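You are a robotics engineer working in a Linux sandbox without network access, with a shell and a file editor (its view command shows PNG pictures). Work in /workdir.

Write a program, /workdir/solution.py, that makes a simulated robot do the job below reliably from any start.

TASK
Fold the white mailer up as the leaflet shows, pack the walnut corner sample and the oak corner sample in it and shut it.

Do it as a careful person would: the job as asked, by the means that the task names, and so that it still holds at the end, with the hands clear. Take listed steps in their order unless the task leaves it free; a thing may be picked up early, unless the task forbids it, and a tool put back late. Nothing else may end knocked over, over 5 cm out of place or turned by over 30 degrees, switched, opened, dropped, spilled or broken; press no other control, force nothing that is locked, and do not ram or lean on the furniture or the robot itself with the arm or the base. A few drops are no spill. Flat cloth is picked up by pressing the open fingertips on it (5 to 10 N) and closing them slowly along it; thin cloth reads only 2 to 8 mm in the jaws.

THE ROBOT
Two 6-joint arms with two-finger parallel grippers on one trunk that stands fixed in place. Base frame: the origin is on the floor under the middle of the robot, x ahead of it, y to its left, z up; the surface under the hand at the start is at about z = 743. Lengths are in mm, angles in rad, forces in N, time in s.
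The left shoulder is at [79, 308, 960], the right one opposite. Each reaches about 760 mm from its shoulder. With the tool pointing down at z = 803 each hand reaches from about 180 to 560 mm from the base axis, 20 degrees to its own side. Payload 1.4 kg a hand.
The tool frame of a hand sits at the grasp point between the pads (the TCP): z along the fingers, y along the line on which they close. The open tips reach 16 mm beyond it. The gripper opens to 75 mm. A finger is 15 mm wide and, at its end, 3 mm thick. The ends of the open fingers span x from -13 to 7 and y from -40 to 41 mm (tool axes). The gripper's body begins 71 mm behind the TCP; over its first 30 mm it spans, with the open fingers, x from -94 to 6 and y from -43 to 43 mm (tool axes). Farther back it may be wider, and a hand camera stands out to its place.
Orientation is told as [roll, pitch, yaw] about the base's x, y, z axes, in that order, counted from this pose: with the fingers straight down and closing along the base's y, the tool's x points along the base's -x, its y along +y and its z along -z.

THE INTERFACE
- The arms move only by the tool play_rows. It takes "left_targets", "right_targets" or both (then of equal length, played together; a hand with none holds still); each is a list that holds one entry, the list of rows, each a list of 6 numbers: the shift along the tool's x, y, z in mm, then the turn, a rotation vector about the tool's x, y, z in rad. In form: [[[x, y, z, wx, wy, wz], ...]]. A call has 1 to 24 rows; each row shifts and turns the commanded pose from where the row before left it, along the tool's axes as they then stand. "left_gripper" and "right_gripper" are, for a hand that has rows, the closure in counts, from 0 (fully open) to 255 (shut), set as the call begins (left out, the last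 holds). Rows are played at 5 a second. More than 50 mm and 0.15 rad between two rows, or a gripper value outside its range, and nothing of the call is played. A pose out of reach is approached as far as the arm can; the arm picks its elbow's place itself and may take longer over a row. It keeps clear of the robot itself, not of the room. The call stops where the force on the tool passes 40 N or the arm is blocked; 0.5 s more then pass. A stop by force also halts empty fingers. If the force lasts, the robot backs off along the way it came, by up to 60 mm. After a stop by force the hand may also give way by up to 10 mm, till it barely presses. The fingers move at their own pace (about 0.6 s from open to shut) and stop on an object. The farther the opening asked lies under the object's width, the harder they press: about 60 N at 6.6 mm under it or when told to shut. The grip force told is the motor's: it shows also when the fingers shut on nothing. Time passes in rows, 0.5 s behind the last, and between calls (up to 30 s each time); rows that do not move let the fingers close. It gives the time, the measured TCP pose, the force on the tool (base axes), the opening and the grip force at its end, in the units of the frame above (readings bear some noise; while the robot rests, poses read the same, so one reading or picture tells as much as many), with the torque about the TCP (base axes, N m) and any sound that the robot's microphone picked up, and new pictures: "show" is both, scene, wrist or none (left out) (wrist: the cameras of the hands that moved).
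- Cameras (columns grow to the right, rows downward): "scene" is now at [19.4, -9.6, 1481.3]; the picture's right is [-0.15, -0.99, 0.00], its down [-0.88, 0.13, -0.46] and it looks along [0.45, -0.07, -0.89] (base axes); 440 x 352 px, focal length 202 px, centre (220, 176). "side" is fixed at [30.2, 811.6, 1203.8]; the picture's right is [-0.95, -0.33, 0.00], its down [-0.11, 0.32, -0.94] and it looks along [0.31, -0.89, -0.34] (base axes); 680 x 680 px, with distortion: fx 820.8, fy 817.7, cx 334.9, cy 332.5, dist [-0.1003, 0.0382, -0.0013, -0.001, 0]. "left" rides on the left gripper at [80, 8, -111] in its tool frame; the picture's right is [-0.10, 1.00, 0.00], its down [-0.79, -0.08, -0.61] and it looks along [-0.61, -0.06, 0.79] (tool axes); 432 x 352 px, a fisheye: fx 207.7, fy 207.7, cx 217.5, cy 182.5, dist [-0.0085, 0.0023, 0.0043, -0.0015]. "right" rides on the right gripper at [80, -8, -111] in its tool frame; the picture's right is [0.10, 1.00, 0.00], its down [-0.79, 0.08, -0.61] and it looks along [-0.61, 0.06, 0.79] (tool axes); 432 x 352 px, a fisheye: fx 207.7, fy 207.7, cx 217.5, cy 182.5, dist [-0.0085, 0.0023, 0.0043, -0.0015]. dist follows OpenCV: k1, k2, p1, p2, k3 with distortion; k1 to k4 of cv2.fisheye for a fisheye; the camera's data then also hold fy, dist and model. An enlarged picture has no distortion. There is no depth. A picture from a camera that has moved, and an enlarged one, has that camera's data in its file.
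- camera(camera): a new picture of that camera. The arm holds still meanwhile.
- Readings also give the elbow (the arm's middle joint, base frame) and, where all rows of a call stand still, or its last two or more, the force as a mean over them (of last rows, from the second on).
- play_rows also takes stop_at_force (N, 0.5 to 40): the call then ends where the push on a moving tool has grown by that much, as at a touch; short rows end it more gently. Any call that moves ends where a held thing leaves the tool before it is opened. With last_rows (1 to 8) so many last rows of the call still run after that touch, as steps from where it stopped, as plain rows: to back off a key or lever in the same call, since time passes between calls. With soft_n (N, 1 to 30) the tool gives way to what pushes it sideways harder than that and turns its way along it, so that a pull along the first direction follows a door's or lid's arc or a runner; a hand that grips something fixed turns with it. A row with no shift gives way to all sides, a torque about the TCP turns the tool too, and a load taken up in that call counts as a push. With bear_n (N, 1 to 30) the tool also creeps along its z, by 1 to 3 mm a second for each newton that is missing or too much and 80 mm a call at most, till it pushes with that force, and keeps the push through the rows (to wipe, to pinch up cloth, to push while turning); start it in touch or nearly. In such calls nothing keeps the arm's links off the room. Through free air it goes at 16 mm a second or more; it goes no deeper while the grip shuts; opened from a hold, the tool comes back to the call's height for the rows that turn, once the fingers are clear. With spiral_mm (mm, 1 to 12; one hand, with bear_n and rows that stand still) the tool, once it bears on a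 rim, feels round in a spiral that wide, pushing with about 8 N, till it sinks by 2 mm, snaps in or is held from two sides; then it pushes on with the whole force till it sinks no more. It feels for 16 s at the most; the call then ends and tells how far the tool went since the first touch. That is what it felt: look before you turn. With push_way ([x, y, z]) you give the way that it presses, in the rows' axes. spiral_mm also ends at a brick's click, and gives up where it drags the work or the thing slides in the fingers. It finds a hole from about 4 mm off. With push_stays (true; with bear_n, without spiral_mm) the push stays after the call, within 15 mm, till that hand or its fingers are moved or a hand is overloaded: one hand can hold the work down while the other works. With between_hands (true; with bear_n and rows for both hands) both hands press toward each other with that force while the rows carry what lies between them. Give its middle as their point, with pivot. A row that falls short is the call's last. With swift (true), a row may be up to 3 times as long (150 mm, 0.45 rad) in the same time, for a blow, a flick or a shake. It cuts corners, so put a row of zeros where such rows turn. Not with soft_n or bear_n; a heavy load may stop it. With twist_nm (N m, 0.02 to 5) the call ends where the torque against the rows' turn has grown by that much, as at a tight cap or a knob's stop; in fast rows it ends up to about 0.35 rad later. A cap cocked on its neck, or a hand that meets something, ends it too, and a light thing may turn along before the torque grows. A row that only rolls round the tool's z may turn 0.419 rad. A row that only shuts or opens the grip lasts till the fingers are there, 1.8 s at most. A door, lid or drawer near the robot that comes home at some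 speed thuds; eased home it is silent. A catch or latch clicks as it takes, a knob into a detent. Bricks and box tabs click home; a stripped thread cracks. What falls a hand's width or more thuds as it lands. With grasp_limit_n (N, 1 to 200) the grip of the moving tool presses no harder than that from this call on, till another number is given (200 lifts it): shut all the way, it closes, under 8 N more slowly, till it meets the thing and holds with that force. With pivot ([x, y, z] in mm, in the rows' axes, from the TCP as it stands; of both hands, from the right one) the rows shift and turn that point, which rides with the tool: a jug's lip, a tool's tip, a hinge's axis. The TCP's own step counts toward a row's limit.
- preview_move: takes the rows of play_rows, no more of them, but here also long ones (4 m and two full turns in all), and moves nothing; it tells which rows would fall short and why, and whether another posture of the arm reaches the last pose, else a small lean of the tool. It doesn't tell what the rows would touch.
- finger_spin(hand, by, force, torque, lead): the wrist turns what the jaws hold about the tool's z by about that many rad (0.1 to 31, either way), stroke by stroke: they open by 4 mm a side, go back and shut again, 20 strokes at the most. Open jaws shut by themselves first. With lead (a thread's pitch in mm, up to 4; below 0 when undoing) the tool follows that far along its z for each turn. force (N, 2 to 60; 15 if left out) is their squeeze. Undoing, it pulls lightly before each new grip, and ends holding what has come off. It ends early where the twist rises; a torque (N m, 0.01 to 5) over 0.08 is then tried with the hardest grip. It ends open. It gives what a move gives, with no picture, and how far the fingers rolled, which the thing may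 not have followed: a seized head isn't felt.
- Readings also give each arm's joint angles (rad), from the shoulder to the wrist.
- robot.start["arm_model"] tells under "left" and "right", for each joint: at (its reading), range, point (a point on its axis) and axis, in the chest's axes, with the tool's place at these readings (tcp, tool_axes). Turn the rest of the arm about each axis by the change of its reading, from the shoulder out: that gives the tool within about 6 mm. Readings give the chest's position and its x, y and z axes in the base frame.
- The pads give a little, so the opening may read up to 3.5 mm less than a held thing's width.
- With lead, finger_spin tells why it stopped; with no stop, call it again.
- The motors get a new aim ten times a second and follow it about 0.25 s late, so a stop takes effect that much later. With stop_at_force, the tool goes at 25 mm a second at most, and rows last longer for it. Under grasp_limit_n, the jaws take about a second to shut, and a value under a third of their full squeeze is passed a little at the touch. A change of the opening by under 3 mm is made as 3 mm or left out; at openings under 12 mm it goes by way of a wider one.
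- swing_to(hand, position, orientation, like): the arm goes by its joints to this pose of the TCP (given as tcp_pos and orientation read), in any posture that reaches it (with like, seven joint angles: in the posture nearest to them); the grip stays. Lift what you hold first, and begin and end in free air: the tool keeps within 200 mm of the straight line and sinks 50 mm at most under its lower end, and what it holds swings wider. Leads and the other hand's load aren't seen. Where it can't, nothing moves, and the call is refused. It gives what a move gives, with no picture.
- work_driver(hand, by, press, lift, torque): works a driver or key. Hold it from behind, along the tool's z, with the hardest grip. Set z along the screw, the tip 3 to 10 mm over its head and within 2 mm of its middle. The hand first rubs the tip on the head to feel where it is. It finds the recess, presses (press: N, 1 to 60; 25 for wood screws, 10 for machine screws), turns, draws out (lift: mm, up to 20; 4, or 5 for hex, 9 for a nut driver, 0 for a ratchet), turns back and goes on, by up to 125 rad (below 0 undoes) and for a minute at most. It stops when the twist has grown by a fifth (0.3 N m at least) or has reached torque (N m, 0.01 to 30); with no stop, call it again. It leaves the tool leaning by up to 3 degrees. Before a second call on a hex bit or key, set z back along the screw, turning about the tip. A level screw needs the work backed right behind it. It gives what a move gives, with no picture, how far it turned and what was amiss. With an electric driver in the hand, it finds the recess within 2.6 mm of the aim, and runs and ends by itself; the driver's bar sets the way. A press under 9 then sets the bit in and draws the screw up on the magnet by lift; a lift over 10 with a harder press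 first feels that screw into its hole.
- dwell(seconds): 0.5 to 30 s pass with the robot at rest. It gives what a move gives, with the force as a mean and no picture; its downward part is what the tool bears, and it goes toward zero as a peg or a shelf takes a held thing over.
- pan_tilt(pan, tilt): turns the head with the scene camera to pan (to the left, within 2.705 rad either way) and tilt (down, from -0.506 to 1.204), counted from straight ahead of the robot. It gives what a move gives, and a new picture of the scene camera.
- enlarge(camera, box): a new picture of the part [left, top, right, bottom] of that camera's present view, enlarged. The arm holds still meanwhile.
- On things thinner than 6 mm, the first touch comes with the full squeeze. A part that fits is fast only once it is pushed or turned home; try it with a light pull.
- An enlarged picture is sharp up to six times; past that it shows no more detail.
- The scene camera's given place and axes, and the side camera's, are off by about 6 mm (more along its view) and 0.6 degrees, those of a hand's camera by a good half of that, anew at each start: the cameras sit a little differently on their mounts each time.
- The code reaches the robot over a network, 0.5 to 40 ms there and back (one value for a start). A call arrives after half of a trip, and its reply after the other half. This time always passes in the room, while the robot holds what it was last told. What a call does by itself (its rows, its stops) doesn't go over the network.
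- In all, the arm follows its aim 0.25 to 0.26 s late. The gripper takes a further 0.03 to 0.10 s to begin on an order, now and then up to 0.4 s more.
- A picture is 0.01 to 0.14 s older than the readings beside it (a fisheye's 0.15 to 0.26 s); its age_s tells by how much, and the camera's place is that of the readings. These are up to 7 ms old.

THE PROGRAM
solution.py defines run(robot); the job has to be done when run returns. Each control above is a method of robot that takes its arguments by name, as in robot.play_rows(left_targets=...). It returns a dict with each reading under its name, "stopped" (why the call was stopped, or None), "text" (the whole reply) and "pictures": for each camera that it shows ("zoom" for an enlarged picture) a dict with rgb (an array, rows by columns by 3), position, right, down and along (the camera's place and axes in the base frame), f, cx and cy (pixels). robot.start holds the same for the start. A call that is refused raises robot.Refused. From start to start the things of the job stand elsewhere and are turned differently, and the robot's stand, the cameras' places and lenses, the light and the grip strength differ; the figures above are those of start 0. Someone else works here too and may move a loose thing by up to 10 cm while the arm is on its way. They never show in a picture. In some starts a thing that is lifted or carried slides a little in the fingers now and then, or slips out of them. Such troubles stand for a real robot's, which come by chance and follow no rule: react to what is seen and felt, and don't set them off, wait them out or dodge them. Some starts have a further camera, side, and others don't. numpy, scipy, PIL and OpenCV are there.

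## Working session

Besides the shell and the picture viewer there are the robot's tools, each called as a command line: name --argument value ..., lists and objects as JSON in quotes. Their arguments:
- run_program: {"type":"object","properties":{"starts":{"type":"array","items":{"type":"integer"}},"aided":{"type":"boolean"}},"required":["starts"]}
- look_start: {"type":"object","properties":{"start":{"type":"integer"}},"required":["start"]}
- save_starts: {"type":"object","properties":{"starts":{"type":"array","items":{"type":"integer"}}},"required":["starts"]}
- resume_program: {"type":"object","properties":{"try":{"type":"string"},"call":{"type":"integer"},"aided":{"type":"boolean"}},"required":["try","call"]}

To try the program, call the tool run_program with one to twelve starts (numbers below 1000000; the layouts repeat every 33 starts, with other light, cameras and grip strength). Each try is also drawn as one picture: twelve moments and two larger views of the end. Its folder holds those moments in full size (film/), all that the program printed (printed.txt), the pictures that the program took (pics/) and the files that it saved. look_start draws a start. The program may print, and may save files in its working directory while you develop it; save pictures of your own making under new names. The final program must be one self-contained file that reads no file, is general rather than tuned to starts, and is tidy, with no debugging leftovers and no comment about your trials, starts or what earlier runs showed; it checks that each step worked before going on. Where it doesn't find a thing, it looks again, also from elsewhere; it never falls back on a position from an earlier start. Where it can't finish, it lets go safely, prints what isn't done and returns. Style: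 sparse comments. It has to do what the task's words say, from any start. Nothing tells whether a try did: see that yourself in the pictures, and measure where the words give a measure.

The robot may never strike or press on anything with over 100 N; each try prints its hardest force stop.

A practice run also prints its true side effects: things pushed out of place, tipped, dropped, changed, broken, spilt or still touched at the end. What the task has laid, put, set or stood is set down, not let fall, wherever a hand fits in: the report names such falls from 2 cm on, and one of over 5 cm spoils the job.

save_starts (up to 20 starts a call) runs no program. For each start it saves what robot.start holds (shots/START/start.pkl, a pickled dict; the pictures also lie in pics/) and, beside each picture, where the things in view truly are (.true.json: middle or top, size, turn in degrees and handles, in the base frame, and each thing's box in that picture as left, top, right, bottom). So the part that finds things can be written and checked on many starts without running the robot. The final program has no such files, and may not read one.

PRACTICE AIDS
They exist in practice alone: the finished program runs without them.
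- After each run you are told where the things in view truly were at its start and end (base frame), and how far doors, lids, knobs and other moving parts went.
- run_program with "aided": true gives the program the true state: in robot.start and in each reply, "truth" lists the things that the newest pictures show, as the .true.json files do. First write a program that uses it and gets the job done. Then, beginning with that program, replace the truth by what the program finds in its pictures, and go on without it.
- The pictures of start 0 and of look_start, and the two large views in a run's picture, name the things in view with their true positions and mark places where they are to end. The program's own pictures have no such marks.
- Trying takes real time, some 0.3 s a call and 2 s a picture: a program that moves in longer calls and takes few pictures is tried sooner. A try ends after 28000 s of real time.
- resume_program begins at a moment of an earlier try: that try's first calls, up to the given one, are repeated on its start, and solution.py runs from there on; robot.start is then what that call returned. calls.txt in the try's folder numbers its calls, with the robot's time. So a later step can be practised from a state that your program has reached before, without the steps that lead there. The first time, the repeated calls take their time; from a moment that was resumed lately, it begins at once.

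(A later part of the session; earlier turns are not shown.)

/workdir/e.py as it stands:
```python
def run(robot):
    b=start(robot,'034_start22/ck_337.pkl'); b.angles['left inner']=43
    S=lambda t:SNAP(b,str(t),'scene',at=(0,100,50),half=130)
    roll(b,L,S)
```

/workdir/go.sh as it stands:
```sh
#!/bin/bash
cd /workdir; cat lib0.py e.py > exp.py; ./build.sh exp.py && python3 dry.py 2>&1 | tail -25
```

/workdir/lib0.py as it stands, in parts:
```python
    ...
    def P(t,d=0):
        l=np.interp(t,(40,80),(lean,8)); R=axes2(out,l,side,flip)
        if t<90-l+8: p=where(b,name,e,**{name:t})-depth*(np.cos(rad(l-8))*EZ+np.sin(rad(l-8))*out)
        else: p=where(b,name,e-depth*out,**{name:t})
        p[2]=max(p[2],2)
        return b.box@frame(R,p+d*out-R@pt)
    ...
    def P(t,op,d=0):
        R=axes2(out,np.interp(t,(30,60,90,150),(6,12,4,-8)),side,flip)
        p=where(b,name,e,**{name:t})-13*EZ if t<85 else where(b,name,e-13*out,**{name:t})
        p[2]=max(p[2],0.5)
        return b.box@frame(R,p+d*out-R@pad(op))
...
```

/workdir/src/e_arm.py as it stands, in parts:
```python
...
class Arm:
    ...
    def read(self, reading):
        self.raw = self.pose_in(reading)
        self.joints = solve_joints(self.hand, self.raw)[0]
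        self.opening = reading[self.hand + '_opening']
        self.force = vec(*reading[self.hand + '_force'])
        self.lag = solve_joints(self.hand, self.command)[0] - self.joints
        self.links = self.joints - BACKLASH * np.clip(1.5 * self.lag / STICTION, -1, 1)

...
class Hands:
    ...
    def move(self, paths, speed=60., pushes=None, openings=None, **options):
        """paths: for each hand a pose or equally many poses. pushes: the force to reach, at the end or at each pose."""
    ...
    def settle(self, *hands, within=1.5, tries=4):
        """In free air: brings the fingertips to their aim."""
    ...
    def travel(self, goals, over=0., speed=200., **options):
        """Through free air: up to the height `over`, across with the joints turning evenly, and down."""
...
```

```bash
cd /workdir && cat lib0.py
```

```text
def where(b,name,p,**ang): return apply(panel_frames(np.eye(4),{**b.angles,**ang})[name],p)
def at(b,p,axes,pt=TIP): R=tool_axes(*axes); return b.box@frame(R,vec(*p)-R@pt)
def W(b,v): return b.box[:3,:3]@vec(*v)
def hold(b,h,x,y,axes=None,F=18,op=0,over=110):
    s=SIDE[h]; axes=axes or (-90*s,35,90*s); b.arms[h].point=TIP
    b.travel({h:at(b,(x,y,14),axes)},over=b.table+over,openings={h:op}); b.settle(h,within=3)
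    b.move({h:at(b,(x,y,1),axes)},20); b.move({},pushes={h:-F*EZ})
def letgo(b,h,d=(0,0,60)):
    b.move({},pushes={h:NO_PUSH}); b.move({h:shifted(b.arms[h].goal,W(b,d))},100)
def tip(b,h): a=b.arms[h]; return apply(inverse(b.box)@a.pose,a.point),b.box[:3,:3].T@a.force
def axes2(out,lean,side,flip):
    hd=deg(np.arctan2(out[1],out[0]))+flip*90
    return turn(np.cross(EZ,out)*rad(lean))@tool_axes(hd,side,hd+180)
def pry(b,h,name,edge,flip,side=0,N=16,G=8,to=42,op=75,steps=(15,25,35),over=60,snap=0):
    out=np.cross(EZ,PANELS[name][2]); e=vec(*edge,-HALF); a=b.arms[h]
    A=lambda lean:axes2(out,lean,side,flip); R0=A(3)
    pad=vec(np.clip(-40*R0[2,0],-6,6),op/2*np.sign(R0[:,1]@out),16); heel=pad*(1,-1,1)
    P=lambda p,lean,pt:b.box@frame(A(lean),p-A(lean)@pt)
    a.point=pad
    b.travel({h:P(e+4*out+10*EZ,6,pad)},over=b.table+over,openings={h:op}); b.settle(h)
    b.move({h:P(e+4*out-3*EZ,6,pad)},20); z0=tip(b,h)[0]
    b.move({h:P(e+.5*out-3*EZ,6,pad)},20); z1=tip(b,h)[0]
    a.point=(pad+heel)/2
    b.move({h:P(e+.5*out-2*EZ,3,pad)},20,pushes={h:-N*EZ}); LOG('pry',name,z0,z1,*tip(b,h))
    a.point=.2*pad+.8*heel; b.move({},pushes={h:-N*EZ})
    r=b.grip({h:op-35},grasp_limit_n=G); r=b.grip({h:op-35}); LOG('  grip',a.opening,r[h+'_grasp_force'])
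    a.point=heel; c=apply(inverse(b.box)@a.goal,heel)
    for t in (*steps,to):
        r=b.move({h:[P(c,l,heel) for l in np.linspace(deg(np.arcsin(-(inverse(b.box)@a.goal)[:3,2]@out/np.cos(rad(side)))),-t,4)[1:]]},30); LOG('   ',t,a.opening,r[h+'_grasp_force'],*tip(b,h),TRUE(b,e))
        if snap: a.point=pad*(1,a.opening/op,1); SNAP(b,str(t),h,half=16); a.point=heel
    b.grip({h:75}); b.move({h:P(c+35*EZ-5*out,-20,heel)},60,pushes={h:NO_PUSH}); b.move({h:P(c+70*EZ,0,heel)},100); LOG('  rest',TRUE(b,e))

def bend(b,h,name,edge,flip,side,peak,depth=16,lean=20,over=90,snap=1):
    out=np.cross(EZ,PANELS[name][2]); e=vec(*edge,-HALF); a=b.arms[h]
    a0=b.angles.get(name,0); R0=axes2(out,0,side,flip)
    pt=vec(np.clip(-40*R0[2,0],-6,6),-2.3*np.sign(R0[:,1]@out),16); a.point=pt
    def P(t,d=0):
        l=np.interp(t,(40,80),(lean,8)); R=axes2(out,l,side,flip)
        if t<90-l+8: p=where(b,name,e,**{name:t})-depth*(np.cos(rad(l-8))*EZ+np.sin(rad(l-8))*out)
        else: p=where(b,name,e-depth*out,**{name:t})
        p[2]=max(p[2],2)
        return b.box@frame(R,p+d*out-R@pt)
    b.travel({h:P(a0,12)},over=b.table+over,openings={h:0}); b.settle(h,within=2.5)
    b.move({h:P(a0)},30,pushes={h:W(b,-3*out)})
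    b.move({h:[P(t) for t in np.linspace(a0,60,5)]},40); LOG('  60',*tip(b,h),TRUE(b,e))
    b.move({h:[P(t) for t in np.linspace(60,peak,10)]},50,pushes={h:W(b,-3*EZ)}); LOG('  peak',*tip(b,h),TRUE(b,e))
    if snap: SNAP(b,name,at=where(b,name,e,**{name:90}),half=130)
    b.move({h:[P(t) for t in np.linspace(peak,60,6)]+[P(50,15)]},80,pushes={h:NO_PUSH}); LOG('  rest',TRUE(b,e))
    letgo(b,h,(0,0,70))
def start(robot,ck='006_start22/ck_cal.pkl'):
    b=RESUME(Spy(robot),Bench,ck)
    if ck.startswith('006'):
        for a in b.arms.values(): a.way,a.friction=np.zeros(6),np.array([STICTION,STICTION])
    return b
def TRACK(b):
    b.overview(); T=Spy.truth; m=T['white mailer']; n=m['n']; A,B=[vec(0,0)],[m['centre'][:2]]
    for k,t in T.items():
        if k in NAMES: b.angles[NAMES[k]]=t['now']
    F=panel_frames(np.eye(4),b.angles)
    for k,p in (('front wall',(-66.5,0)),('back wall',(66.5,0)),('left outer wall',(0,108.2)),('right outer wall',(0,-108.2)),('lid',(129.5,0)),('left wall top',(0,171.4)),('right wall top',(0,-171.4))):
        if k in T and T[k]['n']==n: A.append(apply(F[NAMES[k]],(*p,0))[:2]); B.append(T[k]['pivot'][:2])
    A,B=np.array(A),np.array(B)
    x=least_squares(lambda x:np.r_[(apply(flat_pose(x[0],x[1],0,x[2]),np.c_[A,0*A[:,0]])[:,:2]-B).ravel(),x[2]-m['yaw']-90],[*m['centre'][:2],m['yaw']+90]).x
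    T=flat_pose(x[0],x[1],0,x[2])
    if not hasattr(b,'t0'): b.t0=b.box@inverse(T)
    b.box=b.t0@T
def drag(b,h,G):
    s=SIDE[h]; ax=(-45*s,15,180-45*s); a=b.arms[h]; a.point=TIP
    b.travel({h:at(b,(10,0,14),ax)},over=b.table+110,openings={h:75}); b.settle(h,within=3)
    b.move({h:at(b,(10,0,0),ax)},20); b.move({},pushes={h:-8*EZ})
    A=a.pose; T=G@inverse(b.box)@a.goal
    b.move({h:T},40,pushes={h:-8*EZ+2.4*unit(T[:3,3]-a.goal[:3,3])}); b.move({},pushes={h:-8*EZ}); letgo(b,h)
    TRACK(b); LOG('drag',b.box[:3,3],heading_of(b.box))
def chk(b,h,P,label=''):
    o=b.arms[OTHER[h]]; LOG('chk',label,np.array([b.room(h,T) for T in P]).round(),np.array([gap(b.arms[h].balls(T),o.balls(o.goal)) for T in P]).round())
L,R='left','right'
def give(a,t):
    T,points,axes=chain(a.hand,a.aim); l=np.cross(axes,apply(T,a.point)-points)@t
    return np.sum(l*l/STIFFNESS)
def sweep(b,h,P,ts,f=1.,cap=6.,extra=lambda t:np.zeros(3),speed=60,log=None,again=1):
    a=b.arms[h]
    for t0,t1 in list(zip(ts,ts[1:]))+[(ts[-1],ts[-1])]*again:
        d=np.sign(ts[-1]-ts[0])*abs(ts[-1]-ts[0])/100
        w=unit(apply(P(t1),a.point)-apply(P(t1-d),a.point))
        b.move({h:[P(t) for t in np.linspace(t0,t1,4)[1:]]},speed,pushes={h:f*w+W(b,extra(t1))})
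        e=apply(a.goal,a.point)-apply(a.pose,a.point)
        LOG('  sw',t1,'f',f,'lag',e@w,b.box[:3,:3].T@e,log(t1) if log else '')
        f=np.clip(f+(e@w)/give(a,w),0,cap)
    return f
def grasp(point,way,flip):
    z=-vec(np.cos(rad(way)),np.sin(rad(way)),0); y=flip*EZ; R=np.c_[np.cross(y,z),y,z]
    return frame(R,vec(*point,0)-R@TIP)
def on(b,name,G,box=None,**ang): return panel_frames(b.box if box is None else box,{**b.angles,**{k.replace('_',' '):v for k,v in ang.items()}})[name]@G
def back(T,d): return T@frame(None,(0,0,-d))
def why(b,h,T,op=0):
    B=b.arms[h].balls(T,op); j,m=b.arms[h].joints_for(T)
    return '%4.0f %4.0f %4.0f'%(200*m,min(99,(slab_distance(B[:,:3])-B[:,3]).min()),min(99,(B[:,2]-B[:,3]).min()-b.table))
def cloud(op):
    P=[]
    for l in np.arange(0,80,5.):
        th=np.interp(l,(0,30,75),(2.3,7.5,28)); x0=np.interp(l,(0,55),(-7,-57))
        P+=[(x,s*(op/2+y),16-l,0 if l<38 else 1) for x in np.linspace(x0,6,2+int(l/10)) for y in (0,th) for s in (1,-1)]
    P+=[(x,y,z,2) for x in np.linspace(-94,6,12) for y in np.linspace(-43,43,10) for z in (-71,-86)]
    P+=[(-44+31*np.cos(a),31*np.sin(a),z,3) for a in np.arange(0,6.28,.3) for z in np.arange(-95,-200,-10)]
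    P+=[(x,0,-115,4) for x in range(-10,80,6)]+[(87+x,y,-115+z,4) for x in (-14,0,14) for y in (-22,-11,0,11,22) for z in (-14,0,14)]
    P=np.array(P,float); return P[:,:3],P[:,3].astype(int)
def card_distance(F,name,pts):
    q=apply(inverse(F[name]),pts); O=PANELS[name][3]; a=O[:,:2]; d=np.roll(a,-1,0)-a
    t=np.clip(((q[:,None,:2]-a)*d).sum(2)/(d*d).sum(1),0,1); e=np.linalg.norm(q[:,None,:2]-a-t[...,None]*d,axis=2).min(1)
    return np.hypot(np.where(inside(O,q),0,e),q[:,2])-HALF
def touch(b,h,T,op=0,box=None,lim=8,**ang):
    F=panel_frames(b.box if box is None else box,{**b.angles,**{k.replace('_',' '):v for k,v in ang.items()}}); P,k=cloud(op); P=apply(T,P); out=[]
    B=b.arms[h].balls(T,op)[-7:]
    for n in PANELS:
        d=card_distance(F,n,P)
        out+=[f"{w}/{n}:{d[k==i].min():.0f}" for i,w in enumerate(('tip','fing','palm','neck','cam')) if d[k==i].min()<lim]
        d=(card_distance(F,n,B[:,:3])-B[:,3]).min()
        if d<lim: out.append(f'arm/{n}:{d:.0f}')
    return ' '.join(out).replace('left ','L').replace('right ','R')
def scoop(b,h,name,point,way,flip,t,op=30,over=110):
    "pinch a flap that stands a little open; the tool is set for the flap at angle t"
    G=grasp(point,way,flip); a=b.arms[h]; a.point=TIP
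    out=W(b,np.cross(EZ,PANELS[name][2])); T=on(b,name,G,**{name:t}); R=T[:3,:3]
    pad=vec(np.clip(-40*R[2,0],-6,6),op/2*np.sign(R[:,1]@out),16)
    p=apply(b.box,(*point,0)); u=(p-apply(b.box,PANELS[name][1]))@out
    A=lambda v,z:frame(R,p+(v-u)*out+z*EZ-R@pad)
    b.travel({h:A(72,12)},over=b.table+over,openings={h:op}); b.settle(h,within=2.5)
    b.move({h:[A(70,-1),A(45,0)]},30)
    b.move({h:[A(35,1),T]},30,openings={h:0},grasp_limit_n=200); b.grip({h:0}); LOG('scoop',a.opening)
    return G
def lean_of(b,h,out): return deg(np.arcsin(np.abs(1)*(inverse(b.box)@b.arms[h].pose)[2,1]*-np.sign((inverse(b.box)@b.arms[h].pose)[:3,1]@out)))
def pry(b,h,name,edge,flip,side=0,N=22,G=12,to=42,over=60,gap=4.5,shut=60,N0=12,snap=0):
    out=np.cross(EZ,PANELS[name][2]); e=vec(*edge,-HALF); a=b.arms[h]
    A=lambda lean:axes2(out,lean,side,flip); R0=A(3)
    pad=vec(np.clip(-40*R0[2,0],-6,6),37.5*np.sign(R0[:,1]@out),16); mid=pad*(1,0,1)
    P=lambda p,lean,pt:b.box@frame(A(lean),p-A(lean)@pt)
    a.point=mid
    b.travel({h:P(e+gap*out+8*EZ,3,pad)},over=b.table+over,openings={h:75}); b.settle(h)
    b.move({h:P(e+gap*out-1.5*EZ,3,pad)},20); b.move({},pushes={h:-N0*EZ})
    s=lambda:(apply(inverse(b.box)@a.pose,pad*(1,a.opening/75,1))-e,lean_of(b,h,out),a.opening)
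    s0=s(); r=b.grip({h:shut},grasp_limit_n=200); s1=s()+(r[h+'_grasp_force'],)
    if snap: a.point=pad*(1,a.opening/75,1); SNAP(b,'shut',h,half=16)
    heel=pad*(1,-a.opening/75,1); a.point=heel; c=apply(inverse(b.box)@a.pose,heel)
    r=b.move({h:P(c,-6,heel)},20,pushes={h:-N*EZ},openings={h:35},grasp_limit_n=G); s2=s()+(r[h+'_grasp_force'],)
    r=b.move({h:[P(c,l,heel) for l in np.linspace(-6,-to,4)[1:]]},35); op=a.opening
    LOG('pry',name,*s0,'|',*s1,'|',*s2,'|',op,TRUE(b,e))
    b.grip({h:75}); b.move({h:P(c+35*EZ-5*out,-20,heel)},60,pushes={h:NO_PUSH}); b.move({h:P(c+70*EZ,0,heel)},100); LOG('  rest',TRUE(b,e))
    return op>42
def pry(b,h,name,edge,flip,side=0,N=22,G=12,to=42,over=60,gap=3.5,shut=64,N0=8,speed=35,snap=0):
    out=np.cross(EZ,PANELS[name][2]); e=vec(*edge,-HALF); a=b.arms[h]
    A=lambda lean:axes2(out,lean,side,flip); R0=A(3)
    pad=vec(np.clip(-40*R0[2,0],-6,6),37.5*np.sign(R0[:,1]@out),16); mid=pad*(1,0,1)
    P=lambda p,lean,pt:b.box@frame(A(lean),p-A(lean)@pt)
    a.point=mid
    b.travel({h:P(e+gap*out+8*EZ,3,pad)},over=b.table+over,openings={h:75}); b.settle(h)
    b.move({h:P(e+gap*out-1.5*EZ,3,pad)},20); b.move({},pushes={h:-N0*EZ})
    r=b.grip({h:shut},grasp_limit_n=200); s1=(apply(inverse(b.box)@a.pose,pad*(1,a.opening/75,1))-e,a.opening,r[h+'_grasp_force'])
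    heel=pad*(1,-a.opening/75,1); a.point=heel; c=apply(inverse(b.box)@a.pose,heel)
    r=b.move({h:P(c,0,heel)},20,pushes={h:-N*EZ},openings={h:35},grasp_limit_n=G); s2=(a.opening,r[h+'_grasp_force'])
    if snap: a.point=pad*(1,a.opening/75,1); SNAP(b,'shut',h,half=14); a.point=heel
    r=b.move({h:[P(c,l,heel) for l in np.linspace(0,-to,3)[1:]]},speed); op=a.opening
    if snap: a.point=pad*(1,a.opening/75,1); SNAP(b,'up',h,half=14); a.point=heel
    LOG('pry',name,side,G,*s1,'|',*s2,'|',op,TRUE(b,e))
    b.grip({h:75}); b.move({h:P(c+25*EZ-5*out,-min(to,20),heel)},60,pushes={h:NO_PUSH}); b.move({h:P(c+50*EZ,0,heel)},100)
    if to>20: LOG('  rest',TRUE(b,e))
    return op>42
def moment(width,t): return width*(.8+.0057*t)
def overfold(b,h,name,edge,flip,side,t0,S):
    out=np.cross(EZ,PANELS[name][2]); e=vec(*edge,-HALF); a=b.arms[h]
    R0=axes2(out,0,side,flip); pad=lambda op:vec(np.clip(-40*R0[2,0],-6,6),op/2*np.sign(R0[:,1]@out),16)
    def P(t,op,d=0):
        R=axes2(out,np.interp(t,(30,60,90,150),(6,12,4,-8)),side,flip)
        p=where(b,name,e,**{name:t})-13*EZ if t<85 else where(b,name,e-13*out,**{name:t})
        p[2]=max(p[2],0.5)
        return b.box@frame(R,p+d*out-R@pad(op))
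    def F(t):
        n=np.cos(rad(t))*EZ-np.sin(rad(t))*out; u=np.cos(rad(t))*out+np.sin(rad(t))*EZ
        m=min(moment(211,t),15*(t-t0))
        return W(b,m/(63 if t<85 else 50)*n-np.interp(t,(20,70,100,130),(6,0,0,1.5))*u)
    a.point=pad(64)
    b.travel({h:shifted(P(t0,64,6),4*EZ)},over=b.table+70,openings={h:64}); b.settle(h,within=2)
    b.move({h:[P(t0,64,5),P(t0,64,-1)]},20); b.move({},pushes={h:F(t0)})
    for ts,op in ((np.linspace(t0,45,5)[1:],64),((55,65,75),64),((84,92,100),25),((110,120,130),25),((140,150),25),((160,170,176),25)):
        a.point=pad(op); b.move({h:[P(t,op) for t in ts]},40,pushes={h:[F(t) for t in ts]},openings={h:op}); LOG(ts[-1],tip(b,h)[0],apply(inverse(b.box)@a.goal,a.point),tip(b,h)[1]); S(ts[-1])
    b.move({},pushes={h:-20*EZ}); LOG(*tip(b,h)); S('20N')
    ts=(160,140,120,100,85,70); b.move({h:[P(t,25) for t in ts]},80,pushes={h:[F(t)*max(0,(t-85)/100) for t in ts]}); b.grip({h:50})
    letgo(b,h,(0,0,60))
def moment(width,t): return width*(.6+.003*t)
def holder(b,h,x=0,y=40,F=20): s=SIDE[h]; hold(b,h,x,y*s,(-100*s,45,100*s),over=170,F=F)
def run_path(b,h,P,F,ts,speed=50,states=None,op=0,**k):
    if DRY and states:
        for t in ts:
            s=touch(b,h,P(t),op,lim=4,**states(t))
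            s=' '.join(x for x in s.replace(' ear','ear').split() if not x.startswith('tip') or int(x.split(':')[1])<-1)
            if s: print('   ',sys._getframe(1).f_code.co_name,t,s)
    b.move({h:[P(t) for t in ts]},speed,pushes={h:[F(t) for t in ts]},**k)
import sys
def back_over(b,t0,S):
    pt=vec(6,0,16); b.arms[L].point=pt
    def P(t,y=84,d=0):
        I=lambda a,c:np.interp(t,a,c)
        return at(b,where(b,'back',(172,y,-3-d),back=t),(I((50,90),(0,-5)),I((50,130),(78,70)),I((50,90),(90,85))),pt)
    F=lambda t:W(b,vec(-np.sin(rad(t)),0,np.cos(rad(t)))*min(moment(211,t),4*max(0,t-t0))/105)
    b.travel({L:P(t0,180,25)},over=b.table+120,openings={L:0}); b.move({L:P(t0,84,25)},80)
    for ts in ((t0,70,85,100,115,130,138,147),):
        run_path(b,L,P,F,ts,states=lambda t:dict(back=t)); LOG(tip(b,L)[0],b.miss(L)); S(ts[-1])
    b.robot.dwell(seconds=10); run_path(b,L,P,F,(130,115,100,90),40); b.move({L:[P(80),P(70)]},12,pushes={L:[NO_PUSH]*2})
    b.move({L:[P(62,84,10),P(62,190,10)]},100)
def ear(b,h,wall,S,peak=150):
    s=SIDE[h]; N=f'{h} {wall} ear'; sx=1 if wall=='back' else -1; pt=vec(-7,0,16); b.arms[h].point=pt
    def P(t,d=0):
        return at(b,where(b,N,(sx*96,s*155,-4-d),**{N:t}),(-95*s,np.interp(t,(20,80),(50 if sx>0 else 45,42)),95*s),pt)
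    F=lambda t:(b.box@panel_frames(np.eye(4),{**b.angles,N:t})[N])[:3,2]*moment(57,t)/50
    b.travel({h:shifted(P(0,16),W(b,(0,25*s,50)))},over=b.table+130,openings={h:0}); b.move({h:P(0,16)},80)
    for ts in ((0,20,40,60,80,100,115,130,peak),):
        run_path(b,h,P,F,ts,states=lambda t:{N:t}); S(ts[-1])
    run_path(b,h,P,F,(135,115,100),40); b.move({h:[P(85),P(70)]},15,pushes={h:[NO_PUSH]*2}); b.move({h:shifted(P(70,10),70*EZ)},100)
def roll(b,h,S,x=-14):
    s=SIDE[h]; a=b.arms[h]; out=s*EY
    def R_(lean): return axes2(out,lean,12,-s)
    def P(y,z,lean,pt): R=R_(lean); return b.box@frame(R,vec(x,s*y,z)-R@pt)
    B=lambda op:vec(0,-s*(op/2+1.5),16); A=lambda op:vec(0,s*op/2,16)
    def state(t):
        k0=min(t,min(b.angles[h+' inner']*1.8+5,85)); o=np.clip(t-k0,0,92); k=max(t-k0-92,0)/(180-k0)
        return {h+' outer':o,h+' top':90*k,h+' inner':k0+(90-k0)*k}
    def P1(t):
        p=where(b,h+' inner',(0,s*226,-2),**state(t))
        return P(s*p[1],max(p[2],1),np.interp(t,(20,70,130),(35,18,5)),B(0))
    F=lambda t:W(b,vec(0,-s*np.sin(rad(t)),np.cos(rad(t)))*np.interp(t,(0,15,85,110,270),(0,.8,1.,2.,2.5)))
    a.point=B(0)
    b.travel({h:P(252,10,35,B(0))},over=b.table+120,openings={h:0}); b.settle(h,within=3); b.move({h:P(250,2,35,B(0))},30)
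    for ts in ((0,15,30,45,60,75,90,110),(130,150),(165,180,195)):
        run_path(b,h,P1,F,ts,states=state); LOG(tip(b,h)[0],b.miss(h)); S(ts[-1])
    for t in (195,215,235,255,270):
        p=where(b,h+' inner',(0,s*226,-2),**{h+' outer':90,h+' top':t/2-45,h+' inner':t/2-45}); op=110-s*p[1]
        a.point=A(op); r=b.move({h:P(110,p[2],3,A(op))},30,openings={h:op},pushes={h:-2*EZ}); LOG(t,op,a.opening,r[h+'_grasp_force'],tip(b,h)[0]); S(t)
    r=b.grip({h:0},grasp_limit_n=20); LOG(a.opening,r[h+'_grasp_force']); S('squeeze')
    b.grip({h:30}); S('open')
```

```bash
cd /workdir && cat src/e_arm.py && cat src/c_box.py && cat dev.py 2>/dev/null || cat src/*dev*; cat build.sh dry.py off.py
```

```text
STICTION = vec(5.5, 24, 15, 12, 14, 12) / 1000
BACKLASH = vec(2.9, 1.5, 0.7, 1.6, 2.1, 1.5) / 1000
SAG = vec(0, 0, 0, 3.5, 2, 0) / 1000
STIFFNESS = vec(80, 80, 80, 10, 10, 10) * 1000
# Spread of the base's shift and turn, the joints' zeros, and the camera's shift and turn (mm, mrad).
SPREAD = vec(15, 15, 15, 12, 12, 12, 10, 15, 15, 60, 60, 60, 3, 3, 3, 5, 5, 5)
TIP = vec(0, 0, 16)
NO_PUSH = np.zeros(3)
SLAB = (vec(-200, -470, 822), vec(160, 470, 895))


def slab_distance(points):
    return np.linalg.norm(np.maximum(0, np.maximum(SLAB[0] - points, points - SLAB[1])), axis=-1)


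def gap(a, b):
    """Least distance between two sets of balls."""
    return (np.linalg.norm(a[:, None, :3] - b[None, :, :3], axis=2) - a[:, None, 3] - b[None, :, 3]).min()


class Arm:
    """One arm: its readings, its calibration and the aim that it was last given."""

    def __init__(self, hand, reading):
        self.hand = hand
        self.errors = np.zeros(18)
        self.command = self.pose_in(reading)
        self.mount = None
        self.read(reading)
        self.aim, self.lead, self.push = self.joints.copy(), np.zeros(6), NO_PUSH
        self.point, self.way, self.friction = TIP, np.zeros(6), np.array([STICTION, STICTION])

    def pose_in(self, reading):
        R = Rotation.from_euler('xyz', reading[self.hand + '_orientation']).as_matrix() @ DOWN
        return frame(R, reading[self.hand + '_tcp_pos'])

    def read(self, reading):
        self.raw = self.pose_in(reading)
        self.joints = solve_joints(self.hand, self.raw)[0]
        self.opening = reading[self.hand + '_opening']
        self.force = vec(*reading[self.hand + '_force'])
        self.lag = solve_joints(self.hand, self.command)[0] - self.joints
        self.links = self.joints - BACKLASH * np.clip(1.5 * self.lag / STICTION, -1, 1)

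    def base(self, errors):
        shoulder = vec(60, 300 * SIDE[self.hand], 960)
        return nudge(frame(None, shoulder), errors[:6]) @ frame(None, -shoulder)

    def sag(self, j):
        T, points, axes = chain(self.hand, j)
        lever = np.sum(np.cross(apply(T, (-44, 0, -110)) - points, -EZ) * axes, 1)
        return SAG * np.tanh(lever / 15)

    def pose_at(self, j, errors=None):
        errors = self.errors if errors is None else errors
        return self.base(errors) @ forward(self.hand, j + errors[6:12] / 1000 + self.sag(j))

    def joints_for(self, T):
        j, margin = solve_joints(self.hand, inverse(self.base(self.errors)) @ T)
        j = j - self.errors[6:12] / 1000
        j = j - self.sag(j)
        stretch = 0.97 - np.cos(j[2] - 0.2401) if margin > -0.03 or j[2] > 0.3 else margin
        return j, min((j - LOW).min(), (HIGH - j).min(), stretch)

    @property
    def pose(self):
        return self.pose_at(self.links)

    @property
    def goal(self):
        return self.pose_at(self.aim)

    @property
    def camera(self):
        return nudge(self.pose @ self.mount, self.errors[12:])

    def balls(self, T, opening=None):
        """The hand without its fingertips and the forearm, as rows of x, y, z and radius."""
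        wide = max(33., (self.opening if opening is None else opening) / 2 + 12)
        hand = [(x, y, -76, 12) for x in (-6, -44, -82) for y in (-wide, 0, wide)]
        hand += [(-44, 0, -120, 34), (-44, 0, -166, 38), (40, 0, -115, 8), (87, 0, -115, 20)]
        hand = np.array(hand, float)
        _, joints, axes = chain(self.hand, self.joints_for(T)[0] + self.errors[6:12] / 1000)
        arm = [joints[4] + 58 * axes[4]] + [joints[3] + t * (joints[2] - joints[3]) for t in np.linspace(0, 1, 6)]
        return np.r_[np.c_[apply(T, hand[:, :3]), hand[:, 3]], np.c_[apply(self.base(self.errors), arm), [38] * 7]]

    def calibrate(self, views):
        """views: link angles with the camera pose that was seen there. Returns each view's miss in mm."""
        def misses(errors):
            out = []
            for j, camera in views:
                T = self.pose_at(j, errors)
                D = inverse(T) @ camera @ inverse(nudge(self.mount, errors[12:]))
                out.append(np.r_[D[:3, 3], 200 * turn_vector(D[:3, :3])])
            return np.array(out)
        for loss in ('soft_l1', 'cauchy'):
            self.errors = least_squares(lambda e: np.r_[misses(e).ravel() / 0.7, e / SPREAD], self.errors,
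                                        loss=loss, f_scale=3, x_scale=SPREAD, max_nfev=20).x
        return np.linalg.norm(misses(self.errors), axis=1)

    def commanded(self):
        """The pose to ask for so that the soft joints reach the aim and give the push."""
        T, points, axes = chain(self.hand, self.aim)
        torque = np.cross(axes, apply(T, self.point) - points) @ self.push
        return forward(self.hand, np.clip(self.aim + self.lead + torque / STIFFNESS, LOW + 0.005, HIGH - 0.005))

    def sliding_lag(self, way):
        return np.where(way > 0, self.friction[0], -self.friction[1])

    def step_to(self, T, push):
        j = self.joints_for(T)[0]
        d = j - self.aim
        full = self.sliding_lag(d) + np.sign(d) * BACKLASH
        self.lead += (full - self.lead) * np.minimum(np.abs(d) / 0.003, 1)
        self.aim, self.push = j, push
        self.way = np.where(np.abs(d) > 0.003, np.sign(d), 0)
        return self.commanded()

    def learn_friction(self):
        for row, way in enumerate((1, -1)):
            seen = np.clip(way * self.lag, 0.2 * STICTION, 1.7 * STICTION)
            self.friction[row] += 0.4 * (seen - self.friction[row]) * (self.way == way)

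    def trim(self):
        """Moves the few joints that bring the fingertip home best, and lets the others stick."""
        T, points, axes = chain(self.hand, self.joints)
        J = np.cross(axes, apply(T, TIP) - points).T
        miss = apply(self.goal, TIP) - apply(self.pose, TIP)
        options = []
        for n in (1, 2, 3):
            for used in map(list, itertools.combinations(range(5), n)):
                d = np.zeros(6)
                d[used] = np.linalg.solve(J[:, used].T @ J[:, used] + 900 * np.eye(n), J[:, used].T @ miss)
                doubt = np.where(d * self.way > 0, 0.002, 0.003)[used] * np.linalg.norm(J[:, used], axis=0)
                skew = 60 * axes.T @ (self.links + d - self.aim)
                options.append((np.sum((J @ d - miss) ** 2) + np.sum(doubt ** 2) + np.sum(skew ** 2), d))
        d = min(options, key=lambda o: o[0])[1]
        lag = np.sign(d) * np.maximum(np.abs(self.sliding_lag(d)), np.minimum(np.sign(d) * self.lag, 2 * STICTION))
        self.lead, self.way = self.joints + d + lag - self.aim, np.sign(d)
        return self.commanded()


class Hands:
    """Moves both arms along paths of true tool poses."""

    def __init__(self, robot):
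        self.robot = robot
        self.arms = {hand: Arm(hand, robot.start) for hand in SIDE}
        self.heard = ''
        self.table = 750.

    def room(self, hand, T, opening=None):
        """How far (about mm) a pose is from the joints' limits, the robot's body and the board."""
        arm = self.arms[hand]
        balls = arm.balls(T, opening)
        return min(200 * arm.joints_for(T)[1], (slab_distance(balls[:, :3]) - balls[:, 3]).min(),
                   (balls[:, 2] - balls[:, 3]).min() - self.table)

    def take(self, reply):
        if 'left_tcp_pos' in reply:
            for arm in self.arms.values():
                arm.read(reply)
        self.heard += ' '.join(line for line in reply['text'].split('\n') if 'click' in line or 'thud' in line)
        return reply

    def send(self, poses, openings=None, **options):
        rows = {hand: [] for hand in poses}
        ends = {hand: [self.arms[hand].command] for hand in poses}
        for group in zip(*poses.values()):
            starts = [ends[hand][-1] for hand in poses]
            steps = [inverse(A) @ B for A, B in zip(starts, group)]
            n = 1 + int(max(max(np.linalg.norm(D[:3, 3]) / 48, np.linalg.norm(turn_vector(D[:3, :3])) / 0.145)
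                            for D in steps))
            for hand, A, B in zip(poses, starts, group):
                for i in range(1, n + 1):
                    T = blend(A, B, i / n, np.zeros(3))
                    D = inverse(ends[hand][-1]) @ T
                    rows[hand].append([*map(float, D[:3, 3]), *map(float, turn_vector(D[:3, :3]))])
                    ends[hand].append(T)
        for hand, mm in (openings or {}).items():
            options[hand + '_gripper'] = int(np.clip(round(255 * (1 - mm / 75)), 0, 255))
        count = len(next(iter(rows.values())))
        for k in range(0, count, 24):
            reply = self.robot.play_rows(**{hand + '_targets': [r[k:k + 24]] for hand, r in rows.items()}, **options)
            for hand in poses:
                arm = self.arms[hand]
                arm.command = arm.pose_in(reply) if reply['stopped'] else ends[hand][min(k + 24, count)]
            self.take(reply)
            if reply['stopped'] or 'out of reach' in reply['text']:
                for hand in poses:
                    arm = self.arms[hand]
                    arm.aim, arm.lead, arm.push = arm.joints.copy(), np.zeros(6), NO_PUSH
                raise Trouble('a move was cut short')
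        return reply

    def move(self, paths, speed=60., pushes=None, openings=None, **options):
        """paths: for each hand a pose or equally many poses. pushes: the force to reach, at the end or at each pose."""
        pushes = pushes or {}
        paths = {h: [self.arms[h].goal] + (list(p) if np.ndim(p) == 3 else [p]) for h, p in paths.items()}
        count = max([2] + [len(p) for p in paths.values()])
        for hand in {**(openings or {}), **pushes}:
            paths.setdefault(hand, [self.arms[hand].goal] * count)
        marks = []
        for k in range(count - 1):
            steps = [inverse(p[k]) @ p[k + 1] for p in paths.values()]
            span = max(max(np.linalg.norm(apply(D, TIP) - TIP), 130 * np.linalg.norm(turn_vector(D[:3, :3])))
                       for D in steps)
            n = max(int(np.ceil(span / (speed / 5) - 0.01)), 3 if pushes and count == 2 else 1)
            marks += [(k, (i + 1) / n) for i in range(n)]
        fine = {hand: [blend(p[k], p[k + 1], t, TIP) for k, t in marks] for hand, p in paths.items()}
        for hand, path in fine.items():
            if min(self.room(hand, T) for T in path) < min(-4, self.room(hand, paths[hand][0]) - 4):
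                raise Trouble(f'a pose is out of the {hand} hand\'s reach')
        poses = {}
        for hand, path in fine.items():
            arm = self.arms[hand]
            push = np.asarray(pushes.get(hand, arm.push), float)
            push = np.r_[[arm.push], push] if push.ndim == 2 else np.linspace(arm.push, push, count)
            poses[hand] = [arm.step_to(T, (1 - t) * push[k] + t * push[k + 1]) for T, (k, t) in zip(path, marks)]
        return self.send(poses, openings, **options)

    def settle(self, *hands, within=1.5, tries=4):
        """In free air: brings the fingertips to their aim."""
        self.send({h: [self.arms[h].command] for h in hands})
        for _ in range(tries):
            for h in hands:
                self.arms[h].learn_friction()
            hands = [h for h in hands if self.miss(h) > within]
            if not hands:
                break
            self.send({h: [self.arms[h].trim()] * 2 for h in hands})

    def miss(self, hand):
        arm = self.arms[hand]
        return np.linalg.norm(apply(arm.pose, TIP) - apply(arm.goal, TIP))

    def grip(self, openings, **options):
        return self.send({h: [self.arms[h].command] * 2 for h in openings}, openings, **options)

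    def travel(self, goals, over=0., speed=200., **options):
        """Through free air: up to the height `over`, across with the joints turning evenly, and down."""
        paths = {}
        for hand, B in goals.items():
            arm = self.arms[hand]
            A = arm.goal
            A1, B1 = (shifted(T, EZ * max(0., over - T[2, 3])) for T in (A, B))
            ja, jb = arm.joints_for(A1)[0], arm.joints_for(B1)[0]
            across = []
            for t in np.linspace(0, 1, 7):
                T = arm.pose_at(ja + t * (jb - ja))
                straight = frame(T[:3, :3], (1 - t) * A1[:3, 3] + t * B1[:3, 3])
                across.append(straight if arm.joints_for(straight)[1] > 0 else T)
            paths[hand] = across + [B]
        return self.move(paths, speed, **options)


# The mailer's cutting pattern (mm): x runs from the front wall to the lid, y to the left.
HALF = 1.5
WALL_X, WALL_Y, HEIGHT = 66.5, 108.2, 63.
EAR_Y, TOP_Y, INNER_Y, END_Y = 105., 171.4, 178.1, 240.
LID_X, TUCK_X, END_X, WING_Y = 129.5, 259., 315., 97.


def both_sides(points):
    return points + [(x, -y) for x, y in points[::-1]]


def cutting_pattern():
    """name: (parent, point on the crease, axis of the fold, outline)."""
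    panels = {
        'base': (None, (0, 0), EX, both_sides([(-WALL_X, WALL_Y), (WALL_X, WALL_Y)])),
        'front': ('base', (-WALL_X, 0), EY,
                  both_sides([(-119.3, 3.5), (-123, 9), (-129.7, 11), (-129.7, 105.5), (-WALL_X, 105.5)])),
        'back': ('base', (WALL_X, 0), -EY, both_sides([(WALL_X, 105.5), (LID_X, 105.5)])),
        'lid': ('back', (LID_X, 0), -EY, both_sides([(LID_X, 97.8), (TUCK_X, 97.8)])),
        'tuck': ('lid', (TUCK_X, 0), -EY,
                 both_sides([(TUCK_X, 92.6), (293, 92.6), (304, 89.7), (312, 81.5), (END_X, 70)]))}
    for name, s in SIDE.items():
        def add(key, parent, y, outline):
            points = [(a, s * b) for a, b in outline]
            panels[f'{name} {key}'] = (parent, (0, s * y), s * EX, points[::s])
        ear = [(70, EAR_Y), (70, 164.3), (73.7, 168), (112, 168), (125, 142.7), (127.3, EAR_Y)]
        add('front ear', 'front', EAR_Y, [(-x, y) for x, y in ear[::-1]])
        add('back ear', 'back', EAR_Y, ear)
        add('outer', 'base', WALL_Y, [(-68, WALL_Y), (-68, TOP_Y), (68, TOP_Y), (68, WALL_Y)])
        add('top', f'{name} outer', TOP_Y, [(-63.6, TOP_Y), (-63.6, INNER_Y), (63.6, INNER_Y), (63.6, TOP_Y)])
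        add('inner', f'{name} top', INNER_Y,
            [(-63.5, INNER_Y), (-61, END_Y), (-48, END_Y), (-46, 242.7), (-24, 242.7), (-22, END_Y),
             (22, END_Y), (24, 242.7), (46, 242.7), (48, END_Y), (61, END_Y), (63.5, INNER_Y)])
        add('wing', 'lid', WING_Y, [(132, WING_Y), (133.3, 106), (138, 115.2), (146, 124.7), (160, 136),
                                    (186, 151.3), (233, 151.3), (252, WING_Y)])
    return {k: (parent, vec(*point, 0), axis, np.array([(x, y, 0.) for x, y in outline]))
            for k, (parent, point, axis, outline) in panels.items()}


PANELS = cutting_pattern()


def inside(outline, xy):
    hit = np.zeros(len(xy), bool)
    for a, b in zip(outline, np.roll(outline, -1, 0)):
        if a[1] != b[1]:
            crossing = a[0] + (xy[:, 1] - a[1]) * (b[0] - a[0]) / (b[1] - a[1])
            hit ^= ((a[1] > xy[:, 1]) != (b[1] > xy[:, 1])) & (xy[:, 0] < crossing)
    return hit


def edge_samples(step=6.):
    """Points along all panel edges: panel, point, outward normal, and whether the flat blank ends there."""
    names, points, normals = [], [], []
    for name, (_, _, _, outline) in PANELS.items():
        for a, b in zip(outline, np.roll(outline, -1, 0)):
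            n = int(np.linalg.norm(b - a) / step) if np.linalg.norm(b - a) > 9 else 0
            for t in (np.arange(n) + 0.5) / max(n, 1):
                names.append(name)
                points.append(a + t * (b - a))
                normals.append(np.cross(EZ, unit(b - a)))
    points, normals = np.array(points), np.array(normals)
    covered = np.any([inside(p[3], points + 6 * normals) for p in PANELS.values()], 0)
    return np.array(names), points, normals, ~covered


EDGE_PANEL, EDGE_POINT, EDGE_NORMAL, EDGE_IS_RIM = edge_samples()
RIM, RIM_NORMAL = EDGE_POINT[EDGE_IS_RIM] + HALF * EZ, EDGE_NORMAL[EDGE_IS_RIM]


def panel_frames(pose, angles):
    frames = {None: pose}
    for name, (parent, point, axis, _) in PANELS.items():
        frames[name] = frames[parent] @ about(point, axis, angles.get(name, 0.))
    return frames


def flat_pose(x, y, z, heading):
    return frame(turn(EZ * rad(heading)), (x, y, z))


def heading_of(T):
    return deg(np.arctan2(T[1, 0], T[0, 0]))


import pickle, traceback
np.set_printoptions(suppress=True,precision=1,linewidth=200)
_LOGF=open('log.txt','w')
def LOG(*a):
    print(f'[{Spy.n}]',*[round(float(x),2) if isinstance(x,(float,np.floating)) else x for x in a],file=_LOGF,flush=True)
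class Spy:
    n=0; truth={}; shots=[]
    def __init__(s,robot): s._r=robot; s.start=robot.start; s.Refused=robot.Refused; s.note(robot.start)
    def note(s,r):
        for t in r.get('truth') or []: Spy.truth[t['name'].replace('white mailer ','')]=dict(t,n=Spy.n)
    def __getattr__(s,k):
        f=getattr(s._r,k)
        def g(**a):
            Spy.n+=1; r=f(**a); s.note(r)
            if r.get('stopped'): LOG('STOPPED',r['stopped'])
            if k=='play_rows':
                for l in r['text'].split('\n'):
                    if not l.startswith(('time','left_','right_','chest','head','stops so far','left joints','right joints')) and l.strip(): LOG('TEXT',l[:220])
            return r
        return g
def CHECK(b,name):
    d={k:v for k,v in b.__dict__.items() if k!='robot'}
    pickle.dump((Spy.n,d),open(f'ck_{name}.pkl','wb')); LOG('CHECKPOINT',name)
def RESUME(robot,cls,path):
    n,d=pickle.load(open('/workdir/runs/'+path,'rb')); b=cls.__new__(cls); b.__dict__.update(d); b.robot=robot; Spy.n=n
    for h,a in list(b.arms.items()):
        x=Arm.__new__(Arm); x.__dict__.update(a); b.arms[h]=x
    return b
def CHECK(b,name):
    d={k:v for k,v in b.__dict__.items() if k!='robot'}; d['arms']={h:a.__dict__ for h,a in b.arms.items()}
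    pickle.dump((Spy.n,d),open(f'ck_{name}.pkl','wb'))
    if isinstance(name,str): LOG('CHECKPOINT',name)
def SNAP(b,label,cam='side',at=(20,0,50),half=210):
    from PIL import Image, ImageDraw
    n0=Spy.n
    if cam=='side':
        if not hasattr(b,'side'): b.side=b.robot.start['pictures'].get('side')
        c=b.side
        if c is None: cam='scene'
    if cam=='side':
        d=apply(b.box,at)-c['position']; z=d@c['along']; u=c['cx']+c['f']*(d@c['right'])/z; v=c['cy']+c['f']*(d@c['down'])/z; r=half*c['f']/z
        u=np.clip(u,r,680-r); v=np.clip(v,.8*r,680-.8*r)
        p=b.robot.enlarge(camera='side',box=[int(u-r),int(v-.8*r),int(u+r),int(v+.8*r)])['pictures']['zoom']
    elif cam=='scene': p=b.close_up(apply(b.box,np.array(at)+np.array([[-.7,-1,0],[.7,1,0]])*half*.8),0)
    elif half<100:
        pic=b.robot.camera(camera=cam)['pictures'][cam] if not hasattr(b,'w'+cam) else getattr(b,'w'+cam); setattr(b,'w'+cam,pic)
        u,v=to_pixels(pic,apply(inverse(b.arms[cam].mount),b.arms[cam].point)); r=half*1.4
        p=b.robot.enlarge(camera=cam,box=[int(u-r),int(v-.8*r),int(u+r),int(v+.8*r)])['pictures']['zoom']
    else: p=b.robot.camera(camera=cam)['pictures'][cam]
    im=Image.fromarray(p['rgb']).resize((480,384),Image.LANCZOS); ImageDraw.Draw(im).text((3,3),f'{Spy.n} {label}',fill=(255,255,0),font_size=16,stroke_width=1,stroke_fill=(0,0,0))
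    im.save(f'snap_{Spy.n:04d}.jpg',quality=88); CHECK(b,Spy.n)
    T={k:t for k,t in Spy.truth.items() if t['n']>n0}
    short=lambda k:k.replace('left ','L').replace('right ','R').replace(' wall','').replace('wall ','').replace('front ear','fe').replace('back ear','be').replace('lid wing','wing')
    m=T.get('white mailer')
    LOG('SNAP',label,*([m['centre'],m['yaw']+90,'tilt',m['tilt']] if m else []),' '.join(f"{short(k)}={t['now']:.0f}" for k,t in sorted(T.items()) if 'now' in t and abs(t['now'])>.5))
def TIPS(b,h): a=b.arms[h]; I=inverse(b.box); return apply(I@a.pose,TIP),apply(I@a.goal,TIP),I[:3,:3]@a.force
def ANG(b,at=(0,0,20)):
    n0=Spy.n; b.close_up(apply(b.box,np.array(at)+np.array([[-.7,-1,0],[.7,1,0]])*60),0)
    T={k:t for k,t in Spy.truth.items() if t['n']>n0}
    short=lambda k:k.replace('left ','L').replace('right ','R').replace(' wall','').replace('wall ','').replace('front ear','fe').replace('back ear','be').replace('lid wing','wing')
    m=T.get('white mailer')
    return (f"{m['centre']} {m['yaw']+90} t{m['tilt']} " if m else '')+' '.join(f"{short(k)}={t['now']:.0f}" for k,t in sorted(T.items()) if 'now' in t and abs(t['now'])>.5)
NAMES={'front wall':'front','back wall':'back','lid':'lid','tuck flap':'tuck'}
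for _s in SIDE: NAMES.update({f'{_s} {a}':f'{_s} {c}' for a,c in [('front ear','front ear'),('back ear','back ear'),('outer wall','outer'),('wall top','top'),('inner wall','inner'),('lid wing','wing')]})
def TRUE(b,at=(0,0,20)):
    s=ANG(b,at)
    for k,t in Spy.truth.items():
        if k in NAMES: b.angles[NAMES[k]]=t['now']
    return s
DRY=False
#!/bin/bash
# build.sh exp.py : dev build
cd /workdir; cat src/[a-y]_*.py dev.py $1 > solution.py; python3 -m py_compile solution.py
# dry run of solution.py: ideal arms, prints tight spots
import sys,traceback
src=open('/workdir/solution.py').read().replace("open('log.txt','w')","open('/dev/null','w')")
exec(compile(src,'/workdir/solution.py','exec'))
DRY=True
class _R: start={'pictures':{}}; Refused=Exception; dwell=lambda *a,**k:{}
SNAP=TRACK=CHECK=lambda *a,**k:None
TRUE=ANG=lambda *a,**k:''
def _send(s,poses,openings=None,**k):
    for h,P in poses.items(): a=s.arms[h]; a.command=P[-1]; a.joints=a.links=a.aim.copy()
    for h,o in (openings or {}).items(): s.arms[h].opening=o
    return {'left_grasp_force':0,'right_grasp_force':0,'text':'','stopped':None}
Hands.send=_send; Hands.settle=lambda *a,**k:None
_room=Hands.room; _seen=[]
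def room(s,h,T,opening=None):
    r=_room(s,h,T,opening)
    if sys._getframe(2).f_code.co_name!='move' and sys._getframe(1).f_code.co_name!='move': return r
    _seen.append((h,r,T)); return 100
Hands.room=room
_move=Hands.move
def mv(s,*a,**k):
    _seen.clear(); g0={h:s.arms[h].goal for h in SIDE}; out=_move(s,*a,**k)
    P={h:[T for g,_,T in _seen if g==h] for h in SIDE}; n=max(map(len,P.values()))
    g=min(gap(*[s.arms[h].balls(P[h][i] if P[h] else g0[h]) for h in SIDE]) for i in range(n))
    h,r,T=min(_seen,key=lambda x:x[1])
    if r<10 or g<35:
        B=s.arms[h].balls(T); j,m=s.arms[h].joints_for(T)
        print('TIGHT',[f'{f.name}:{f.lineno}' for f in traceback.extract_stack()[1:-1]],h,'joint %.0f slab %.0f board %.0f gap %.0f'%(200*m,(slab_distance(B[:,:3])-B[:,3]).min(),(B[:,2]-B[:,3]).min()-s.table,g),deg(j).round(),apply(inverse(s.box)@T,TIP).round())
    return out
Hands.move=mv
run(_R()); print('dry ok')
# offline bench: python3 -i / exec(open('off.py').read())
import glob,os
_src=''.join(open(f).read() for f in sorted(glob.glob('/workdir/src/[a-y]_*.py')))+open('/workdir/dev.py').read().replace("open('log.txt','w')","__import__('sys').stdout")+open('/workdir/lib0.py').read()
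exec(compile(_src,'src','exec'))
class _R: start={}; Refused=Exception
b=start(_R()); b.box=flat_pose(400,0,b.box[2,3],0)
for a in b.arms.values(): a.opening=0
```

```bash
cd /workdir && python3 - <<'P'
s=open('lib0.py').read()
s=s.replace("return P(s*p[1],max(p[2],1),np.interp(t,(20,70,130),(35,18,5)),B(0))","return P(s*p[1],max(p[2],6),np.interp(t,(20,70,130),(35,18,5)),B(0))")
s=s.replace("b.travel({h:P(252,10,35,B(0))},over=b.table+120,openings={h:0}); b.settle(h,within=3); b.move({h:P(250,2,35,B(0))},30)\n    for ts in ((0,15,30,45,60,75,90,110),","b.travel({h:P(252,14,35,B(0))},over=b.table+120,openings={h:0}); b.settle(h,within=3)\n    for ts in ((15,30,45,60,75,90,110),")
open('lib0.py','w').write(s)
P
./go.sh
```

```text
dry ok
```

resume_program --try "034_start22" --call 337 --aided true

```text
start 22: the program ran to its end; ended at 537 s after 23 calls; force stops 0; side effects: sample mailer is still touched; sample mailer left front ear is still touched; picture: runs/037_start22/film.png
truly, at the start (base frame, mm): white mailer middle [394.0, 32.0, 758.0], turned -81.0 degrees; walnut corner sample middle [514.0, 326.0, 766.0], turned -88.0 degrees; white mailer inside top [398.0, 32.0, 759.0], turned -81.0 degrees; oak corner sample middle [520.0, -260.0, 766.0], turned -50.0 degrees; white mailer left front ear middle [277.0, 150.0, 758.0], turned to -0.0 degrees (shut 90.0, open 0.0); white mailer left outer wall middle [372.0, 170.0, 758.0], turned to 0.0 degrees (shut 90.0, open 0.0); white mailer left wall top middle [366.0, 204.0, 758.0], turned to -0.0 degrees (shut 90.0, open 0.0); white mailer left inner wall middle [361.0, 238.0, 758.0], turned to -0.0 degrees (shut 90.0, open 0.0); white mailer front wall middle [297.0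, 16.0, 758.0], turned to 0.0 degrees (shut 90.0, open 0.0); white mailer left back ear middle [468.0, 180.0, 758.0], turned to 0.0 degrees (shut 90.0, open 0.0); white mailer back wall middle [491.0, 47.0, 758.0], turned to 0.0 degrees (shut 90.0, open 0.0); white mailer right front ear middle [320.0, -117.0, 758.0], turned to -0.0 degrees (shut 90.0, open 0.0); white mailer left lid wing middle [568.0, 182.0, 758.0], turned to 0.0 degrees (shut 90.0, open 0.0); white mailer right outer wall middle [416.0, -106.0, 758.0], turned to 0.0 degrees (shut 90.0, open 0.0); white mailer lid middle [586.0, 63.0, 758.0], turned to -0.0 degrees (shut 90.0, open 0.0); packing work board middle [523.0, -49.0, 752.0], turned -81.0 degrees
truly, at the end (base frame, mm): white mailer middle [404.0, -43.0, 758.0], turned -82.0 degrees; walnut corner sample middle [514.0, 326.0, 766.0], turned -88.0 degrees; white mailer inside top [408.0, -42.0, 759.0], turned -82.0 degrees; oak corner sample middle [539.0, -287.0, 766.0], turned -43.0 degrees; white mailer left front ear middle [336.0, 71.0, 794.0], turned to 54.1 degrees (shut 90.0, open 0.0); white mailer left outer wall middle [385.0, 96.0, 758.0], turned to 0.0 degrees (shut 90.0, open 0.0); white mailer left back ear middle [439.0, 77.0, 796.0], turned to 72.7 degrees (shut 90.0, open 0.0); white mailer right outer wall middle [424.0, -182.0, 758.0], turned to 0.0 degrees (shut 90.0, open 0.0); white mailer left wall top middle [380.0, 130.0, 758.0], turned to -0.4 degrees (shut 90.0, open 0.0); white mailer front wall middle [330.0, -53.0, 788.0], turned to 73.3 degrees (shut 90.0, open 0.0); white mailer right front ear middle [346.0, -187.0, 786.0], turned to -5.1 degrees (shut 90.0, open 0.0); white mailer left inner wall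 middle [377.0, 154.0, 781.0], turned to 47.4 degrees (shut 90.0, open 0.0); white mailer right wall top middle [429.0, -216.0, 758.0], turned to -0.2 degrees (shut 90.0, open 0.0); white mailer back wall middle [481.0, -32.0, 788.0], turned to 69.3 degrees (shut 90.0, open 0.0); white mailer right back ear middle [500.0, -166.0, 786.0], turned to -1.3 degrees (shut 90.0, open 0.0); packing work board middle [523.0, -49.0, 752.0], turned -81.0 degrees
truly, parts that move: white mailer left front ear turns from 90 (shut) to 0 (open) degrees: -0 at the start, -0 to 74.7 on the way, 54.1 at the end; white mailer left outer wall turns from 90 (shut) to 0 (open) degrees: 0 at the start, 0 to 0.3 on the way, 0 at the end; white mailer left wall top turns from 90 (shut) to 0 (open) degrees: -0 at the start, -0.4 to -0 on the way, -0.4 at the end; white mailer left inner wall turns from 90 (shut) to 0 (open) degrees: -0 at the start, -0 to 47.7 on the way, 47.4 at the end; white mailer front wall turns from 90 (shut) to 0 (open) degrees: 0 at the start, 0 to 73.3 on the way, 73.3 at the end; white mailer left back ear turns from 90 (shut) to 0 (open) degrees: 0 at the start, 0 to 72.7 on the way, 72.7 at the end; white mailer back wall turns from 90 (shut) to 0 (open) degrees: 0 at the start, 0 to 69.3 on the way, 69.3 at the end; white mailer right front ear turns from 90 (shut) to 0 (open) degrees: -0 at the start, -5.1 to -0 on the way, -5.1 at the end
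```

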